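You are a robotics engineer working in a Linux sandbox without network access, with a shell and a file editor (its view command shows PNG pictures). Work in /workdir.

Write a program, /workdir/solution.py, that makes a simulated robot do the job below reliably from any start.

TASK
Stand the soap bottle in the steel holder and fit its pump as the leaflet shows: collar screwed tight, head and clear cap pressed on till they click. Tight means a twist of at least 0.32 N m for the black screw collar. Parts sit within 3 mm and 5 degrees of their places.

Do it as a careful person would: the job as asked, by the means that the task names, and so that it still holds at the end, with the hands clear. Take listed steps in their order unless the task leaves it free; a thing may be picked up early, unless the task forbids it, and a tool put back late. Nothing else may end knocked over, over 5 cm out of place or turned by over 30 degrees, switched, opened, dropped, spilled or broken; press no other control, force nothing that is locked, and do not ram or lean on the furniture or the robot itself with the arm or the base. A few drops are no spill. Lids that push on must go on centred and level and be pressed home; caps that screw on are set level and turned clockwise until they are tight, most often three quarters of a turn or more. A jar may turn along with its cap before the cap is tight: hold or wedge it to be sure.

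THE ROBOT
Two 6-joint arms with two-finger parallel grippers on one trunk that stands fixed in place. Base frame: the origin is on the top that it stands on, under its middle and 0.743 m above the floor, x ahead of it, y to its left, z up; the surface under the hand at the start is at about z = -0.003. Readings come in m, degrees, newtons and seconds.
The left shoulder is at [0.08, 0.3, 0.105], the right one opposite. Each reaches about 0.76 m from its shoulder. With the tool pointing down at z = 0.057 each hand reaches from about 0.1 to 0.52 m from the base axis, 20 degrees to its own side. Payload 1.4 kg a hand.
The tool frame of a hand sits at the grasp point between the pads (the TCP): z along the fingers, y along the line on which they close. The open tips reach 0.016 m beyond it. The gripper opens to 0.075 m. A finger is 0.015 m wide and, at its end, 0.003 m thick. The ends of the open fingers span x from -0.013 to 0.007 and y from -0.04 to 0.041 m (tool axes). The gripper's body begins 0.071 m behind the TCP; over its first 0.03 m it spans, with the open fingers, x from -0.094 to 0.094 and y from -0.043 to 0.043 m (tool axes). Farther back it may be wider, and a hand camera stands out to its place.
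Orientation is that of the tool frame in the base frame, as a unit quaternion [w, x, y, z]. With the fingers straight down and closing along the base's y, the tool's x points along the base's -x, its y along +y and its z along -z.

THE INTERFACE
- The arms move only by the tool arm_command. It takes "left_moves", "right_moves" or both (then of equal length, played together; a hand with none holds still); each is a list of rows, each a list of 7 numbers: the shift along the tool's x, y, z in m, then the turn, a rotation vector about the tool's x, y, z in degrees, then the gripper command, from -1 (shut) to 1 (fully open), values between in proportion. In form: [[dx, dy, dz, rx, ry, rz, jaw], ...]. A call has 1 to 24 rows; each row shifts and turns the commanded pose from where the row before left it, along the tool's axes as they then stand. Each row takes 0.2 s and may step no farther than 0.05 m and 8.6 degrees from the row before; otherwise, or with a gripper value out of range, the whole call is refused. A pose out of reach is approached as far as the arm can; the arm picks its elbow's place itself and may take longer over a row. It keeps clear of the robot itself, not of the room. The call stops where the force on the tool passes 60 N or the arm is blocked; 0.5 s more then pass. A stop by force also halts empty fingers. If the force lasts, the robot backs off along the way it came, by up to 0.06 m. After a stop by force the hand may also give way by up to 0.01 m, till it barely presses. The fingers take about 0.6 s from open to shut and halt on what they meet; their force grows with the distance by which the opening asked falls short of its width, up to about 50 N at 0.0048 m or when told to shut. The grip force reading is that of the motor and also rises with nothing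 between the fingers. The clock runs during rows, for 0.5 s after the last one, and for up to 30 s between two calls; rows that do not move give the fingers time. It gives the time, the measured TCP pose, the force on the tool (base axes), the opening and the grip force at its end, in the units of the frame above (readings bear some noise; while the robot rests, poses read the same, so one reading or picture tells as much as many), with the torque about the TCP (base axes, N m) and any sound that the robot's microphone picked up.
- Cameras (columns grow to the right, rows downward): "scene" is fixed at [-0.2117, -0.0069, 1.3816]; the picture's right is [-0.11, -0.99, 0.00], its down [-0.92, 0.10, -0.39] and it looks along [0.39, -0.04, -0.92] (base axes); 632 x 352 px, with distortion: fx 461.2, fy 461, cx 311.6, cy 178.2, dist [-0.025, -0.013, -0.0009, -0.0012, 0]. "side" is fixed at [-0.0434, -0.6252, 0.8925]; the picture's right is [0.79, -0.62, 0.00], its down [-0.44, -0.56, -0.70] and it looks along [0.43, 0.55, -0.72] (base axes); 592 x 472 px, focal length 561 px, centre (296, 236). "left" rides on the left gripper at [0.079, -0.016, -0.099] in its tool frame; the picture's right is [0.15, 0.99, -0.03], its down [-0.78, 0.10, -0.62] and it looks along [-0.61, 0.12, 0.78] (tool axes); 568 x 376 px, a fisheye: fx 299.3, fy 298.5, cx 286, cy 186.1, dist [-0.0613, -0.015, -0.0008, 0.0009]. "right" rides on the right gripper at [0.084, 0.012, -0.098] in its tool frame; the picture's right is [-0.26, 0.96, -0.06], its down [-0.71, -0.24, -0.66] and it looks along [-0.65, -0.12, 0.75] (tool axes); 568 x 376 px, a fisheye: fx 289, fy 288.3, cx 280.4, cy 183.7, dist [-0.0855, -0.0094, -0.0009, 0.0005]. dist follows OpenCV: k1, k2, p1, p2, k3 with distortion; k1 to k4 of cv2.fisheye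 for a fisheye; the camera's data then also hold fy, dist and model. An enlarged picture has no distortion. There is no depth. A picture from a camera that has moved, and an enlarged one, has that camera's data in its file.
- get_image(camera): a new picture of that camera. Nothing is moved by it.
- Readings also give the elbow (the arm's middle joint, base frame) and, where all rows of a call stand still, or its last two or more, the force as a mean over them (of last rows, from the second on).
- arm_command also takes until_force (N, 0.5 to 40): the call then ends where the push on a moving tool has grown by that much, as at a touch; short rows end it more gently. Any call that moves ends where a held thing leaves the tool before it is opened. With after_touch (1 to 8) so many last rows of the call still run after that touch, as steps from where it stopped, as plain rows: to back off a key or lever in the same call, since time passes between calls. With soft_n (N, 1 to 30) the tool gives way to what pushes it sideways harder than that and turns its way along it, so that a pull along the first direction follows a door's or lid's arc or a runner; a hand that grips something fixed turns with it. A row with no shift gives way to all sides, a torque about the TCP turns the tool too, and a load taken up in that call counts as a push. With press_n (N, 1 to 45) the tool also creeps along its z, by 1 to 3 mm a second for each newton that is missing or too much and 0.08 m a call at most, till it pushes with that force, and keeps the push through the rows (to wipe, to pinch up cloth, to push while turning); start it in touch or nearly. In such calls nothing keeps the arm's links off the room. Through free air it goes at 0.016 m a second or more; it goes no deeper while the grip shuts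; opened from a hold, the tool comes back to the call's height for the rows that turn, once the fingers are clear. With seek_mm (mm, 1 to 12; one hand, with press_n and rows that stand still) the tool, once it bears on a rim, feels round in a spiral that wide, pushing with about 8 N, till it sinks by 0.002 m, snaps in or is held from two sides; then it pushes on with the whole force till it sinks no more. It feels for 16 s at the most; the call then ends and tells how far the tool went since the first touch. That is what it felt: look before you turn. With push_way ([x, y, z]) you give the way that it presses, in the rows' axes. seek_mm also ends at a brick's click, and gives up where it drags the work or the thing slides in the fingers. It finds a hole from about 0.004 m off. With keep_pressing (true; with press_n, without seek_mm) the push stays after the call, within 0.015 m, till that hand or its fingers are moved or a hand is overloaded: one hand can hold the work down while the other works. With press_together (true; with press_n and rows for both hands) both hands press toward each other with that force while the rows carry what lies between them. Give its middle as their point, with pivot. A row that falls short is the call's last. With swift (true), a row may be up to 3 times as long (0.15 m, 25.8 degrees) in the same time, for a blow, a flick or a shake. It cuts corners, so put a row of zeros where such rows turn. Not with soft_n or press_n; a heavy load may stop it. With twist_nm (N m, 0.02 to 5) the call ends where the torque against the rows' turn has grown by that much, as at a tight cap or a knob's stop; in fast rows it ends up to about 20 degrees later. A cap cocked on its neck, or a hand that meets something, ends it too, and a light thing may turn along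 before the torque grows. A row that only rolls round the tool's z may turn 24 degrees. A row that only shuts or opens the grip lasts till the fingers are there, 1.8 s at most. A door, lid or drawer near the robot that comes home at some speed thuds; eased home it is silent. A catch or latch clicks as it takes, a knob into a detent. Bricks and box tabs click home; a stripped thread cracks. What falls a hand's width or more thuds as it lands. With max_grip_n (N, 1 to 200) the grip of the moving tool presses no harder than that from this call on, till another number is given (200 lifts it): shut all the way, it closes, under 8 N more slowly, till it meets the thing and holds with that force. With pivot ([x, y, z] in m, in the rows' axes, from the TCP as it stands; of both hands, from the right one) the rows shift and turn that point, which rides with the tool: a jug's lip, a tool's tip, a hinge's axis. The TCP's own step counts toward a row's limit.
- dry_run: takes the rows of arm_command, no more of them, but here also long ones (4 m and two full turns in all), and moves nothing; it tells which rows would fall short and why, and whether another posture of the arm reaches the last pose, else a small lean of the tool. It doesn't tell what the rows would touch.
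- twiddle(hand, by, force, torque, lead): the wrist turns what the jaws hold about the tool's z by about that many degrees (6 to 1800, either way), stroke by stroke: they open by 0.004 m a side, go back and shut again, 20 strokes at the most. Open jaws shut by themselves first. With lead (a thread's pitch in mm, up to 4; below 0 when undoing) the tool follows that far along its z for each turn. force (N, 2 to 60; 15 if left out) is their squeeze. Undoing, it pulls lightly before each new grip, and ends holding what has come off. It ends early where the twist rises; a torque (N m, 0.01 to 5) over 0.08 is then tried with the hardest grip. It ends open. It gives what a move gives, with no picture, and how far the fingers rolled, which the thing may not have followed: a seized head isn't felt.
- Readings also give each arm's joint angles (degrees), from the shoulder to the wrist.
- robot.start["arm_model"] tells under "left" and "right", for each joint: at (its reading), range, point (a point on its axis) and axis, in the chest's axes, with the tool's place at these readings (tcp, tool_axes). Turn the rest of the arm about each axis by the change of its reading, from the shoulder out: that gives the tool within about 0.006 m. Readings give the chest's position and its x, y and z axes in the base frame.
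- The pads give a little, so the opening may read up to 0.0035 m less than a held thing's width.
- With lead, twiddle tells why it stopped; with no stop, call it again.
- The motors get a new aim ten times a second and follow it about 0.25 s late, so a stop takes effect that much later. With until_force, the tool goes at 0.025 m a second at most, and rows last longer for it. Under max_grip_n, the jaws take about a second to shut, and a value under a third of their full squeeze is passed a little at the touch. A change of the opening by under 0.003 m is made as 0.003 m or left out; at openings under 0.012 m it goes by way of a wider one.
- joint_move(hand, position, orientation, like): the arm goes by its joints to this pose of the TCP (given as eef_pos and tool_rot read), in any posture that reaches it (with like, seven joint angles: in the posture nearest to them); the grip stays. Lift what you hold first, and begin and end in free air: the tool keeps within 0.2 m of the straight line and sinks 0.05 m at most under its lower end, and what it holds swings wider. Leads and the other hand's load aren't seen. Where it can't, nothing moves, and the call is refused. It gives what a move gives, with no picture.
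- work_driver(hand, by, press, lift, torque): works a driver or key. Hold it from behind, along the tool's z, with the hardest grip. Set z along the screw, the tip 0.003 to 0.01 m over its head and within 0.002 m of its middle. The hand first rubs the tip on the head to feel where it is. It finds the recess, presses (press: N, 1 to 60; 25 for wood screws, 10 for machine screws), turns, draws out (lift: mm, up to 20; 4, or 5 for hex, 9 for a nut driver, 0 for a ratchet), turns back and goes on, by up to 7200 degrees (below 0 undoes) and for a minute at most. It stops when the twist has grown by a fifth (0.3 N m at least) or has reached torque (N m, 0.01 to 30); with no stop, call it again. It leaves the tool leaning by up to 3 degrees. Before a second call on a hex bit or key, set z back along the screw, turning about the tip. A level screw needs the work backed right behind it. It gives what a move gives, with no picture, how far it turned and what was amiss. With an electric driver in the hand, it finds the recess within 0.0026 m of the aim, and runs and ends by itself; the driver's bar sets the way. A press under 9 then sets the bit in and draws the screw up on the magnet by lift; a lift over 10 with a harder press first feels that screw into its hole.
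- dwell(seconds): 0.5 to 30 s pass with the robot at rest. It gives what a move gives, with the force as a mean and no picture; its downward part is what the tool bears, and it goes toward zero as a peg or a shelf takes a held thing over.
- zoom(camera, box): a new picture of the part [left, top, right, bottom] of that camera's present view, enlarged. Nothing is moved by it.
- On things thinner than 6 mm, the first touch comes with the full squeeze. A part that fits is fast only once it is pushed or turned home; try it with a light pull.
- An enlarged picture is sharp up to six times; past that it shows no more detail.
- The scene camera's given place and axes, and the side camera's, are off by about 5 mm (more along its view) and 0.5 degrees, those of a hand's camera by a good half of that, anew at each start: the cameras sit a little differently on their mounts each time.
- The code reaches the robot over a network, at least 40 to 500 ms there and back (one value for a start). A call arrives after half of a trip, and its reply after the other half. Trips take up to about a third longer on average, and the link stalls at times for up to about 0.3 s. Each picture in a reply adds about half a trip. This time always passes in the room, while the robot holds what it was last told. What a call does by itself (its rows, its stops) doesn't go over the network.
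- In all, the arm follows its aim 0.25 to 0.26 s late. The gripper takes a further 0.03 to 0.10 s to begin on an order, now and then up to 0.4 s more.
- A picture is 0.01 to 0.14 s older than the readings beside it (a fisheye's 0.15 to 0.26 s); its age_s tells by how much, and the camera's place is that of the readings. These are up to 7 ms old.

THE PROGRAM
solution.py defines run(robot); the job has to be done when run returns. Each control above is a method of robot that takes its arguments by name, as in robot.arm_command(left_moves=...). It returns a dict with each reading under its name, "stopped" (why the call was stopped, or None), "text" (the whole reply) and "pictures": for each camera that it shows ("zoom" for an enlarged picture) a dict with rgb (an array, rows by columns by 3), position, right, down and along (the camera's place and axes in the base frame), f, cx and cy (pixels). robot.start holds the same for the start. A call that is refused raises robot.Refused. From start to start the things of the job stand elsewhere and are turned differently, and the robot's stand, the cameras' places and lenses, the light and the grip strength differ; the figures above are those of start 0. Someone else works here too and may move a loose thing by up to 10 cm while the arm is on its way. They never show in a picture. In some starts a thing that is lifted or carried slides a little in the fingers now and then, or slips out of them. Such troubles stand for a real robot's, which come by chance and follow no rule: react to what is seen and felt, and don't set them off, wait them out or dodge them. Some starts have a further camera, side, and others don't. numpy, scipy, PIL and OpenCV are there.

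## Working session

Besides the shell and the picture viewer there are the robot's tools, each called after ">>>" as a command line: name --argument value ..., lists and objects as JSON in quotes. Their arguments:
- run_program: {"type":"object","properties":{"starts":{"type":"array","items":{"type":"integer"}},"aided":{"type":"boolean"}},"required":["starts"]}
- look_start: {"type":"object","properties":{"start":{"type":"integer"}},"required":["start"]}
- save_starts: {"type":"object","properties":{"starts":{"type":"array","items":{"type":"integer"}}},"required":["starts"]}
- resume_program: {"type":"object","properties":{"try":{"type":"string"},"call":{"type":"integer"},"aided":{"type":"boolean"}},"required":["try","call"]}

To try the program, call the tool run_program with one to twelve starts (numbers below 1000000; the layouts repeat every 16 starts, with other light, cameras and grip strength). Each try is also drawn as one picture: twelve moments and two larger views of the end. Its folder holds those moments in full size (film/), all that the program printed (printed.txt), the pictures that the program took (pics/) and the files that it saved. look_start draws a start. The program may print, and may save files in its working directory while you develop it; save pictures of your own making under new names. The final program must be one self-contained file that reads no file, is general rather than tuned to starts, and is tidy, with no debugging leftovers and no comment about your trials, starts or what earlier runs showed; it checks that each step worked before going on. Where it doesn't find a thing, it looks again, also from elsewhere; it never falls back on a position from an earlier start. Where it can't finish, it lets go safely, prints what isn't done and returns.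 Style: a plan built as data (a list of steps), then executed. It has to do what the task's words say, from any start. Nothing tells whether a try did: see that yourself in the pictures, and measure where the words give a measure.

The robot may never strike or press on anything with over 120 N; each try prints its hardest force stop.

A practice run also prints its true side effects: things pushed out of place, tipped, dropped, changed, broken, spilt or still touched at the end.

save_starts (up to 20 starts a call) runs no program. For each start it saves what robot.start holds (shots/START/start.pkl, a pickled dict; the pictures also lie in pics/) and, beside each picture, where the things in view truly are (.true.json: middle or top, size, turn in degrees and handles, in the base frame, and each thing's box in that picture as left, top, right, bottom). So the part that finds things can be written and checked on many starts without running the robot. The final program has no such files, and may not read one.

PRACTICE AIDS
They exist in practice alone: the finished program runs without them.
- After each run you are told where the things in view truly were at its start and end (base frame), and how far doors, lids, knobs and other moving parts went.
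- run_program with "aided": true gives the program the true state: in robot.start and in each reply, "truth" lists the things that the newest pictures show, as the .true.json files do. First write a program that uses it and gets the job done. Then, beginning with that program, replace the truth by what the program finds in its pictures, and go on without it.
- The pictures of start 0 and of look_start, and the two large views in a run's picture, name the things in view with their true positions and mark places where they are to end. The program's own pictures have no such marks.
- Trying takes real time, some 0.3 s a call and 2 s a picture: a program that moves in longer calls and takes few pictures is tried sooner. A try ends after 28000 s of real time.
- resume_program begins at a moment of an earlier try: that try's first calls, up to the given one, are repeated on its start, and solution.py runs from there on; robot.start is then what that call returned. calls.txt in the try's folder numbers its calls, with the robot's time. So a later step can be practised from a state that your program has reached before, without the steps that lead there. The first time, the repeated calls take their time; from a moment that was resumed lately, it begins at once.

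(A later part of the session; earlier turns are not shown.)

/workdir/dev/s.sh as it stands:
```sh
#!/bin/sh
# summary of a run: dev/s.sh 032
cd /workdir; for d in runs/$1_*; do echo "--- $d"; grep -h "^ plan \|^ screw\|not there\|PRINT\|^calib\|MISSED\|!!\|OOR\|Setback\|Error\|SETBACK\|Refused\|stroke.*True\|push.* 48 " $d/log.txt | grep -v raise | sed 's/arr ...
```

>>> run_program --starts '[45,53,57,58,60,61,63,64,67,72]' --aided true

```text
start 45: the program ran to its end; ended at 1153 s after 762 calls; force stops 0; side effects: none; picture: runs/051_start45/film.png
truly, at the start (base frame, m): steel holder middle [0.266, 0.004, 0.01], turned -128.0 degrees; hand soap bottle middle [0.265, 0.292, 0.056], turned 135.0 degrees; foaming pump middle [0.323, 0.283, 0.076], turned 116.0 degrees; black screw collar middle [0.268, -0.084, 0.007], turned 178.0 degrees; white pump head middle [0.194, -0.214, 0.012], turned 90.0 degrees; clear cap middle [0.449, -0.2, 0.013], turned 178.0 degrees; bottle board middle [0.28, 0.246, 0.049], turned -88.0 degrees; pump leaflet middle [0.562, -0.222, 0.12], turned -84.0 degrees; cap board middle [0.28, -0.191, -0.002], turned -96.0 degrees
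truly, at the end (base frame, m): steel holder middle [0.266, 0.004, 0.01], turned -128.0 degrees; hand soap bottle middle [0.266, 0.004, 0.059], turned -38.0 degrees; foaming pump middle [0.267, 0.004, 0.084], turned 55.0 degrees; black screw collar middle [0.266, 0.004, 0.114], turned 110.0 degrees; white pump head middle [0.268, 0.006, 0.154], turned 141.0 degrees; clear cap middle [0.266, 0.004, 0.145], turned 92.0 degrees; bottle board middle [0.28, 0.246, 0.049], turned -87.0 degrees; cap board middle [0.28, -0.191, -0.002], turned -96.0 degrees

start 53: the program ran to its end; ended at 987 s after 697 calls; force stops 0; side effects: none; picture: runs/051_start53/film.png
truly, at the start (base frame, m): steel holder middle [0.269, -0.022, 0.01], turned -45.0 degrees; hand soap bottle middle [0.317, 0.114, 0.055], turned 4.0 degrees; foaming pump middle [0.371, 0.209, 0.075], turned -115.0 degrees; black screw collar middle [0.221, -0.213, 0.015], turned -38.0 degrees; white pump head middle [0.294, -0.299, 0.012], turned 9.0 degrees; clear cap middle [0.317, -0.22, 0.021], turned -17.0 degrees; pump leaflet middle [0.509, -0.394, 0.131], turned -82.0 degrees; bottle board middle [0.325, 0.178, 0.049], turned -93.0 degrees; cap board middle [0.271, -0.274, -0.002], turned -100.0 degrees
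truly, at the end (base frame, m): steel holder middle [0.27, -0.022, 0.01], turned -45.0 degrees; hand soap bottle middle [0.27, -0.022, 0.058], turned -45.0 degrees; foaming pump middle [0.271, -0.022, 0.083], turned -165.0 degrees; black screw collar middle [0.27, -0.022, 0.112], turned -43.0 degrees; white pump head middle [0.272, -0.02, 0.152], turned 136.0 degrees; clear cap middle [0.27, -0.022, 0.143], turned -61.0 degrees; cap board middle [0.271, -0.274, -0.002], turned -100.0 degrees; pump leaflet middle [0.509, -0.394, 0.131], turned -82.0 degrees; bottle board middle [0.325, 0.179, 0.049], turned -93.0 degrees

start 57: the program ran to its end; ended at 1089 s after 879 calls; force stops 0; side effects: none; picture: runs/051_start57/film.png
truly, at the start (base frame, m): steel holder middle [0.286, -0.126, 0.012], turned 142.0 degrees; hand soap bottle middle [0.22, 0.036, 0.057], turned -141.0 degrees; foaming pump middle [0.326, 0.066, 0.077], turned 89.0 degrees; black screw collar middle [0.175, -0.284, 0.017], turned -109.0 degrees; white pump head middle [0.239, -0.34, 0.015], turned -2.0 degrees; clear cap middle [0.312, -0.385, 0.015], turned 96.0 degrees; pump leaflet middle [0.48, -0.461, 0.134], turned -96.0 degrees; cap board middle [0.209, -0.351, 0.0], turned -90.0 degrees; bottle board middle [0.278, 0.04, 0.051], turned -100.0 degrees
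truly, at the end (base frame, m): steel holder middle [0.286, -0.126, 0.012], turned 142.0 degrees; hand soap bottle middle [0.286, -0.126, 0.06], turned -128.0 degrees; foaming pump middle [0.285, -0.126, 0.084], turned 41.0 degrees; black screw collar middle [0.286, -0.126, 0.113], turned 159.0 degrees; white pump head middle [0.284, -0.128, 0.152], turned -38.0 degrees; clear cap middle [0.286, -0.126, 0.144], turned -147.0 degrees; cap board middle [0.21, -0.351, 0.0], turned -90.0 degrees; pump leaflet middle [0.48, -0.461, 0.134], turned -96.0 degrees

start 58: the program ran to its end; ended at 1163 s after 757 calls; force stops 0; side effects: none; picture: runs/051_start58/film.png
truly, at the start (base frame, m): steel holder middle [0.256, -0.018, 0.006], turned 171.0 degrees; hand soap bottle middle [0.358, 0.14, 0.05], turned -110.0 degrees; foaming pump middle [0.348, 0.202, 0.07], turned -2.0 degrees; black screw collar middle [0.325, -0.275, 0.011], turned 64.0 degrees; white pump head middle [0.266, -0.172, 0.008], turned -69.0 degrees; clear cap middle [0.223, -0.261, 0.016], turned 108.0 degrees; pump leaflet middle [0.517, -0.305, 0.121], turned -88.0 degrees; bottle board middle [0.306, 0.167, 0.044], turned -88.0 degrees; cap board middle [0.264, -0.235, -0.006], turned -71.0 degrees
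truly, at the end (base frame, m): steel holder middle [0.256, -0.018, 0.006], turned 171.0 degrees; hand soap bottle middle [0.256, -0.018, 0.053], turned -100.0 degrees; foaming pump middle [0.256, -0.018, 0.078], turned -40.0 degrees; black screw collar middle [0.256, -0.018, 0.106], turned -116.0 degrees; white pump head middle [0.255, -0.02, 0.145], turned -10.0 degrees; clear cap middle [0.256, -0.018, 0.137], turned -107.0 degrees; cap board middle [0.264, -0.235, -0.006], turned -71.0 degrees; bottle board middle [0.306, 0.167, 0.044], turned -88.0 degrees; pump leaflet middle [0.517, -0.305, 0.121], turned -88.0 degrees

start 60: the program ran to its end; ended at 1316 s after 878 calls; force stops 0; side effects: none; picture: runs/051_start60/film.png
truly, at the start (base frame, m): steel holder middle [0.32, 0.05, 0.008], turned -9.0 degrees; hand soap bottle middle [0.285, 0.15, 0.054], turned 38.0 degrees; foaming pump middle [0.335, 0.276, 0.074], turned 55.0 degrees; black screw collar middle [0.339, -0.227, 0.013], turned -164.0 degrees; white pump head middle [0.292, -0.081, 0.003], turned -144.0 degrees; clear cap middle [0.396, -0.161, 0.011], turned 163.0 degrees; pump leaflet middle [0.512, -0.33, 0.135], turned -93.0 degrees; bottle board middle [0.305, 0.229, 0.047], turned -70.0 degrees; cap board middle [0.272, -0.218, -0.004], turned -130.0 degrees
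truly, at the end (base frame, m): steel holder middle [0.32, 0.05, 0.008], turned -9.0 degrees; hand soap bottle middle [0.319, 0.05, 0.057], turned 81.0 degrees; foaming pump middle [0.319, 0.049, 0.082], turned 21.0 degrees; black screw collar middle [0.319, 0.05, 0.112], turned 98.0 degrees; white pump head middle [0.318, 0.047, 0.152], turned -10.0 degrees; clear cap middle [0.319, 0.05, 0.143], turned -89.0 degrees; bottle board middle [0.305, 0.229, 0.047], turned -70.0 degrees; cap board middle [0.272, -0.218, -0.004], turned -130.0 degrees; pump leaflet middle [0.519, -0.332, 0.135], turned -95.0 degrees

start 61: the program ran to its end; ended at 935 s after 686 calls; force stops 0; side effects: none; picture: runs/051_start61/film.png
truly, at the start (base frame, m): steel holder middle [0.266, 0.004, 0.01], turned -128.0 degrees; hand soap bottle middle [0.265, 0.292, 0.056], turned 135.0 degrees; foaming pump middle [0.323, 0.283, 0.076], turned 116.0 degrees; black screw collar middle [0.268, -0.084, 0.007], turned 178.0 degrees; white pump head middle [0.194, -0.214, 0.012], turned 90.0 degrees; clear cap middle [0.386, -0.194, 0.012], turned -3.0 degrees; bottle board middle [0.28, 0.246, 0.049], turned -88.0 degrees; pump leaflet middle [0.562, -0.222, 0.12], turned -84.0 degrees; cap board middle [0.28, -0.191, -0.002], turned -96.0 degrees
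truly, at the end (base frame, m): steel holder middle [0.266, 0.005, 0.01], turned -128.0 degrees; hand soap bottle middle [0.266, 0.004, 0.059], turned -38.0 degrees; foaming pump middle [0.266, 0.003, 0.084], turned 55.0 degrees; black screw collar middle [0.266, 0.004, 0.114], turned 111.0 degrees; white pump head middle [0.267, 0.005, 0.154], turned 143.0 degrees; clear cap middle [0.266, 0.004, 0.145], turned -112.0 degrees; bottle board middle [0.28, 0.246, 0.049], turned -87.0 degrees; cap board middle [0.28, -0.191, -0.002], turned -96.0 degrees

start 63: the program ran to its end; ended at 1249 s after 857 calls; force stops 0; side effects: none; picture: runs/051_start63/film.png
truly, at the start (base frame, m): steel holder middle [0.257, -0.112, 0.007], turned 40.0 degrees; hand soap bottle middle [0.349, 0.044, 0.054], turned -57.0 degrees; foaming pump middle [0.355, 0.139, 0.074], turned 85.0 degrees; black screw collar middle [0.226, -0.37, 0.012], turned -147.0 degrees; white pump head middle [0.365, -0.327, 0.01], turned -60.0 degrees; clear cap middle [0.282, -0.338, 0.018], turned 117.0 degrees; cap board middle [0.292, -0.356, -0.005], turned -121.0 degrees; bottle board middle [0.315, 0.099, 0.047], turned -83.0 degrees; pump leaflet middle [0.556, -0.461, 0.114], turned -95.0 degrees
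truly, at the end (base frame, m): steel holder middle [0.257, -0.112, 0.007], turned 40.0 degrees; hand soap bottle middle [0.257, -0.112, 0.057], turned -50.0 degrees; foaming pump middle [0.257, -0.112, 0.082], turned 20.0 degrees; black screw collar middle [0.257, -0.112, 0.112], turned -140.0 degrees; white pump head middle [0.255, -0.113, 0.152], turned -51.0 degrees; clear cap middle [0.257, -0.112, 0.144], turned -150.0 degrees; cap board middle [0.292, -0.356, -0.005], turned -121.0 degrees; pump leaflet middle [0.556, -0.461, 0.114], turned -95.0 degrees

start 64: the program ran to its end; ended at 1111 s after 758 calls; force stops 0; side effects: none; picture: runs/051_start64/film.png
truly, at the start (base frame, m): steel holder middle [0.275, -0.044, 0.013], turned 173.0 degrees; hand soap bottle middle [0.352, 0.167, 0.059], turned 123.0 degrees; foaming pump middle [0.367, 0.249, 0.079], turned -65.0 degrees; black screw collar middle [0.41, -0.272, 0.018], turned 59.0 degrees; white pump head middle [0.319, -0.281, 0.016], turned -8.0 degrees; clear cap middle [0.458, -0.187, 0.016], turned 15.0 degrees; bottle board middle [0.325, 0.21, 0.053], turned -85.0 degrees; cap board middle [0.349, -0.264, 0.001], turned -57.0 degrees; pump leaflet middle [0.588, -0.317, 0.132], turned -84.0 degrees
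truly, at the end (base frame, m): steel holder middle [0.275, -0.043, 0.013], turned 173.0 degrees; hand soap bottle middle [0.275, -0.044, 0.062], turned 82.0 degrees; foaming pump middle [0.275, -0.045, 0.087], turned -107.0 degrees; black screw collar middle [0.275, -0.044, 0.117], turned 93.0 degrees; white pump head middle [0.275, -0.047, 0.157], turned -9.0 degrees; clear cap middle [0.275, -0.044, 0.148], turned -1.0 degrees; bottle board middle [0.326, 0.211, 0.053], turned -84.0 degrees; cap board middle [0.349, -0.264, 0.001], turned -57.0 degrees

start 67: the program ran to its end; ended at 1265 s after 896 calls; force stops 0; side effects: none; picture: runs/051_start67/film.png
truly, at the start (base frame, m): steel holder middle [0.347, -0.025, 0.01], turned -172.0 degrees; hand soap bottle middle [0.398, 0.126, 0.054], turned -74.0 degrees; foaming pump middle [0.379, 0.215, 0.074], turned -2.0 degrees; black screw collar middle [0.324, -0.324, 0.014], turned -112.0 degrees; white pump head middle [0.385, -0.228, 0.004], turned 2.0 degrees; clear cap middle [0.188, -0.305, 0.012], turned 0.0 degrees; pump leaflet middle [0.533, -0.291, 0.135], turned -95.0 degrees; bottle board middle [0.336, 0.181, 0.048], turned -89.0 degrees; cap board middle [0.31, -0.314, -0.002], turned -89.0 degrees
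truly, at the end (base frame, m): steel holder middle [0.347, -0.025, 0.01], turned -172.0 degrees; hand soap bottle middle [0.347, -0.025, 0.057], turned -172.0 degrees; foaming pump middle [0.347, -0.026, 0.081], turned -33.0 degrees; black screw collar middle [0.347, -0.025, 0.11], turned 12.0 degrees; white pump head middle [0.347, -0.024, 0.149], turned -172.0 degrees; clear cap middle [0.347, -0.025, 0.14], turned -141.0 degrees; cap board middle [0.31, -0.314, -0.002], turned -89.0 degrees; bottle board middle [0.336, 0.181, 0.048], turned -89.0 degrees; pump leaflet middle [0.533, -0.291, 0.135], turned -95.0 degrees

start 72: the program ran to its end; ended at 1137 s after 725 calls; force stops 0; side effects: none; picture: runs/051_start72/film.png
truly, at the start (base frame, m): steel holder middle [0.264, -0.043, 0.007], turned 123.0 degrees; hand soap bottle middle [0.246, 0.171, 0.05], turned -15.0 degrees; foaming pump middle [0.301, 0.216, 0.07], turned 29.0 degrees; black screw collar middle [0.311, -0.26, 0.011], turned 169.0 degrees; white pump head middle [0.158, -0.258, 0.0], turned -66.0 degrees; clear cap middle [0.259, -0.226, 0.017], turned 62.0 degrees; pump leaflet middle [0.501, -0.293, 0.116], turned -87.0 degrees; bottle board middle [0.281, 0.166, 0.044], turned -60.0 degrees; cap board middle [0.261, -0.212, -0.005], turned -86.0 degrees
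truly, at the end (base frame, m): steel holder middle [0.264, -0.043, 0.007], turned 123.0 degrees; hand soap bottle middle [0.265, -0.043, 0.053], turned -59.0 degrees; foaming pump middle [0.265, -0.044, 0.077], turned -20.0 degrees; black screw collar middle [0.265, -0.043, 0.106], turned 174.0 degrees; white pump head middle [0.158, -0.258, 0.0], turned -66.0 degrees; clear cap middle [0.262, -0.228, 0.017], turned -28.0 degrees; cap board middle [0.261, -0.212, -0.005], turned -86.0 degrees; bottle board middle [0.281, 0.163, 0.044], turned -60.0 degrees; pump leaflet middle [0.501, -0.293, 0.116], turned -87.0 degrees
```

```bash
cd /workdir && dev/s.sh 051 170 | grep -v "not there\|^calib\|stroke\|plan bottle\|plan pump\|plan collar.*direct"; grep -h "^==" runs/051*/log.txt | awk '{print $NF}' | sort -n | tail -1
```

```text
--- runs/051_start45
 screw left arc 138 helper [ 32 13 55 -17 59 47]
 plan head right direct q [ 35 -29 58 49 -12 46] lean 17
 !! [897.3, 610] None snap
 push 610 48 click F [ 1 1.1 28.5]
 plan cap right LAYOVER 90 q [15 23 11 37 -5 18] lean 20
 plan cap right direct q [ 44 15 29 58 -21 -62] lean 24
 !! [1134.2, 751] None snap
 push 751 48 click F [-1.4 -0.7 15.8]
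PRINT 762 The bottle stands in its holder with pump, collar, head and cap fitted []
TRUE holder[266 4 10] y-128 t0 bottle[ 0 0 49] y-38 t0 pump[ 1 0 74] y55 t0 collar[ 0 0 104] y110 t0 head[ 2 2 144] y141 t1 cap[ 0 0 135] y92 t0
--- runs/051_start53
 screw left arc 138 helper [ 28 11 59 -20 56 44]
 plan head right direct q [ 5 -0 38 55 -19 80] lean 18
 !! [799.7, 552] None snap
 push 552 48 click F [ 2.8 3 12.1]
 plan cap right direct q [ 35 -17 63 9 -37 34] lean 51
 !! [968.9, 686] None snap
 push 686 48 click F [ 0.2 0.7 17 ]
PRINT 697 The bottle stands in its holder with pump, collar, head and cap fitted []
TRUE holder[270 -22 10] y-45 t0 bottle[ 0 0 48] y-45 t0 pump[ 1 0 73] y-165 t0 collar[ 0 0 102] y-43 t0 head[ 2 2 142] y136 t1 cap[ 0 0 133] y-61 t0
--- runs/051_start57
SETBACK 221 Setback in the step 'put the pump into the bottle': the fingers did not close on the pump ['set_on', 'fetch', 'pick']
 !! [291.1, 222] stopped in row 1 (left hand): the held thing left the tool; the commanded pose is now the measured one None
 screw right arc 54 helper [-42 42 7 -7 -55 -55]
 plan head right direct q [ -9 -18 50 54 11 -79] lean 11
 !! [881.7, 708] None snap
 push 708 48 click F [-0.4 0.7 32.2]
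 plan cap right direct q [-39 30 12 70 20 38] lean 29
 !! [1067.4, 865] None snap
 push 865 48 click F [-1.5 -1.2 9 ]
PRINT 879 The bottle stands in its holder with pump, collar, head and cap fitted []
TRUE holder[ 286 -126 12] y142 t0 bottle[ 0 0 48] y-128 t0 pump[-1 0 72] y41 t0 collar[ 0 0 101] y159 t0 head[ -2 -2 140] y-38 t1 cap[ 0 0 132] y-147 t0
--- runs/051_start58
 screw right arc 120 helper [-82 11 60 -29 54 50]
 plan head right direct q [33 -5 42 39 -6 30] lean 11
 !! [941.9, 606] None snap
 push 606 48 click F [0.2 0.6 8.5]
 plan cap right direct q [-27 2 49 57 22 44] lean 29
 !! [1143.3, 746] None snap
 push 746 48 click F [ 1 0.9 18 ]
PRINT 757 The bottle stands in its holder with pump, collar, head and cap fitted []
TRUE holder[256 -18 6] y171 t0 bottle[ 0 0 47] y-100 t0 pump[ 0 0 72] y-40 t0 collar[ 0 0 100] y-116 t0 head[ -1 -2 139] y-10 t0 cap[ 0 0 131] y-107 t0
--- runs/051_start60
 screw right arc 72 helper [-18 21 46 -27 -50 -56]
 plan head right direct q [ 48 15 23 53 -22 93] lean 23
 !! [1063.9, 714] None snap
 push 714 48 click F [-5.6 -8.1 4.3]
 plan cap left direct q [-46 58 -44 53 -36 56] lean 42
 !! [1295.6, 867] None snap
 push 867 48 click F [-3.5 1.9 30.1]
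PRINT 878 The bottle stands in its holder with pump, collar, head and cap fitted []
TRUE holder[320 50 8] y-9 t0 bottle[-1 0 49] y81 t0 pump[-1 -1 74] y21 t0 collar[ -1 0 104] y98 t0 head[ -2 -3 144] y-10 t1 cap[ -1 0 135] y-89 t0
--- runs/051_start61
 screw left arc 144 helper [ 32 13 54 -17 59 46]
 plan head right direct q [ 34 -29 58 49 -11 45] lean 17
 !! [776.4, 568] None snap
 push 568 48 click F [ 0 0 30.7]
 plan cap right direct q [ 33 38 -5 71 -16 -50] lean 20
 !! [916.3, 675] None snap
 push 675 48 click F [ 0.5 -1.8 32.1]
PRINT 686 The bottle stands in its holder with pump, collar, head and cap fitted []
TRUE holder[266 5 10] y-128 t0 bottle[ 0 -1 49] y-38 t0 pump[ 0 -2 74] y55 t0 collar[ 0 -1 104] y111 t0 head[ 1 0 144] y143 t1 cap[ 0 -1 135] y-112 t0
--- runs/051_start63
 screw right arc 72 helper [-42 40 12 -5 -55 -52]
 plan head right direct q [ -7 6 31 43 7 -37] lean 11
 !! [1066.7, 734] None snap
 push 734 48 click F [ 2.5 2.7 20.7]
 plan cap right direct q [ 27 -10 58 42 -30 -87] lean 29
 !! [1229.7, 846] None snap
 push 846 48 click F [ 1.9 1.2 24.2]
PRINT 857 The bottle stands in its holder with pump, collar, head and cap fitted []
TRUE holder[ 257 -112 7] y40 t0 bottle[ 0 0 50] y-50 t0 pump[ 0 0 75] y20 t0 collar[ 0 0 105] y-140 t0 head[ -2 -1 145] y-51 t0 cap[ 0 0 137] y-150 t0
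--- runs/051_start64
 screw right arc 114 helper [-78 14 54 -26 52 50]
 plan head right direct q [ 4 -2 38 45 13 -58] lean 17
 !! [908.9, 618] None snap
 push 618 48 click F [-1.1 -1.3 15.9]
 plan cap right direct q [ 35 46 -16 71 -31 -69] lean 29
 !! [1086.9, 744] None snap
 push 744 48 click F [ 0.5 1.8 32.5]
PRINT 758 The bottle stands in its holder with pump, collar, head and cap fitted []
TRUE holder[275 -43 13] y173 t0 bottle[ 0 -1 49] y82 t0 pump[ 0 -2 74] y-107 t0 collar[ 0 -1 104] y93 t0 head[ 0 -4 144] y-9 t1 cap[ 0 -1 135] y-1 t0
--- runs/051_start67
 screw right arc 96 helper [-68 20 49 -35 47 61]
 plan head right LAYOVER 0 q [ 33 34 7 63 -26 -56] lean 29
 plan head right direct q [ 22 4 35 44 -17 70] lean 17
SETBACK 646 Setback in the step 'set the head on the pump': the head isn't seen where it should be ['set_on', 'fetch', 'pick', 'measure']
 plan head right direct q [ 27 14 23 47 17 -72] lean 18
 !! [1058.5, 737] None snap
 push 737 48 click F [-1.2 -0.1 12.4]
 plan cap right direct q [-1 15 36 66 -2 -1] lean 29
 !! [1243.0, 884] None snap
 push 884 48 click F [ 0.2 0 31.5]
PRINT 896 The bottle stands in its holder with pump, collar, head and cap fitted []
TRUE holder[347 -25 10] y-172 t0 bottle[ 0 0 47] y-172 t0 pump[ 0 -1 71] y-33 t0 collar[ 0 0 100] y12 t0 head[ 0 1 139] y-172 t0 cap[ 0 0 130] y-141 t0
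--- runs/051_start72
 !! [224.2, 134] stopped in row 5 (left hand): the held thing left the tool; the commanded pose is now the measured one None
SETBACK 134 Setback in the step 'stand the bottle in the holder': the bottle is not in the fingers ['set_on', 'bring', 'travel', 'follow', 'play']
 screw left arc 132 helper [ 26 4 68 -27 56 49]
SETBACK 585 Setback in the step 'set the head on the pump': no hand can take the head where it is ['set_on', 'fetch', 'plan_grasp']
SETBACK 611 Setback in the step 'set the head on the pump': no hand can take the head where it is ['set_on', 'fetch', 'plan_grasp']
SETBACK 638 Setback in the step 'set the head on the pump': no hand can take the head where it is ['set_on', 'fetch', 'plan_grasp']
SETBACK 664 Setback in the step 'set the head on the pump': no hand can take the head where it is ['set_on', 'fetch', 'plan_grasp']
SETBACK 690 Setback in the step 'set the head on the pump': no hand can take the head where it is ['set_on', 'fetch', 'plan_grasp']
SETBACK 717 Setback in the step 'set the head on the pump': no hand can take the head where it is ['set_on', 'fetch', 'plan_grasp']
PRINT 725 Not done: set the head on the pump; press the head till it clicks; set the clear cap on the collar; press the clear cap till it clicks []
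TRUE holder[264 -43 7] y123 t0 bottle[ 1 0 46] y-59 t0 pump[ 1 -1 70] y-20 t0 collar[ 1 0 99] y174 t0 head[-106 -215 -7] y-66 t90 cap[ -2 -185 10] y-28 t90
367
```

```bash
cd /workdir && ls && wc -l src/*.py && ls runs | tail -15
```

```text
__pycache__
build.sh
data
dev
pics
runs
shots
solution.py
src
start0
v
    21 src/00_head.py
   105 src/10_geom.py
   166 src/30_view.py
   250 src/40_shape.py
   109 src/50_fit.py
   247 src/55_arm.py
   159 src/60_things.py
   205 src/70_bench.py
   127 src/75_survey.py
    94 src/80_calib.py
   179 src/82_inspect.py
   239 src/85_grasp.py
   273 src/88_fitting.py
    57 src/95_plan.py
  2231 total
050_start61
050_start63
050_start64
050_start67
050_start72
051_start45
051_start53
051_start57
051_start58
051_start60
051_start61
051_start63
051_start64
051_start67
051_start72
```

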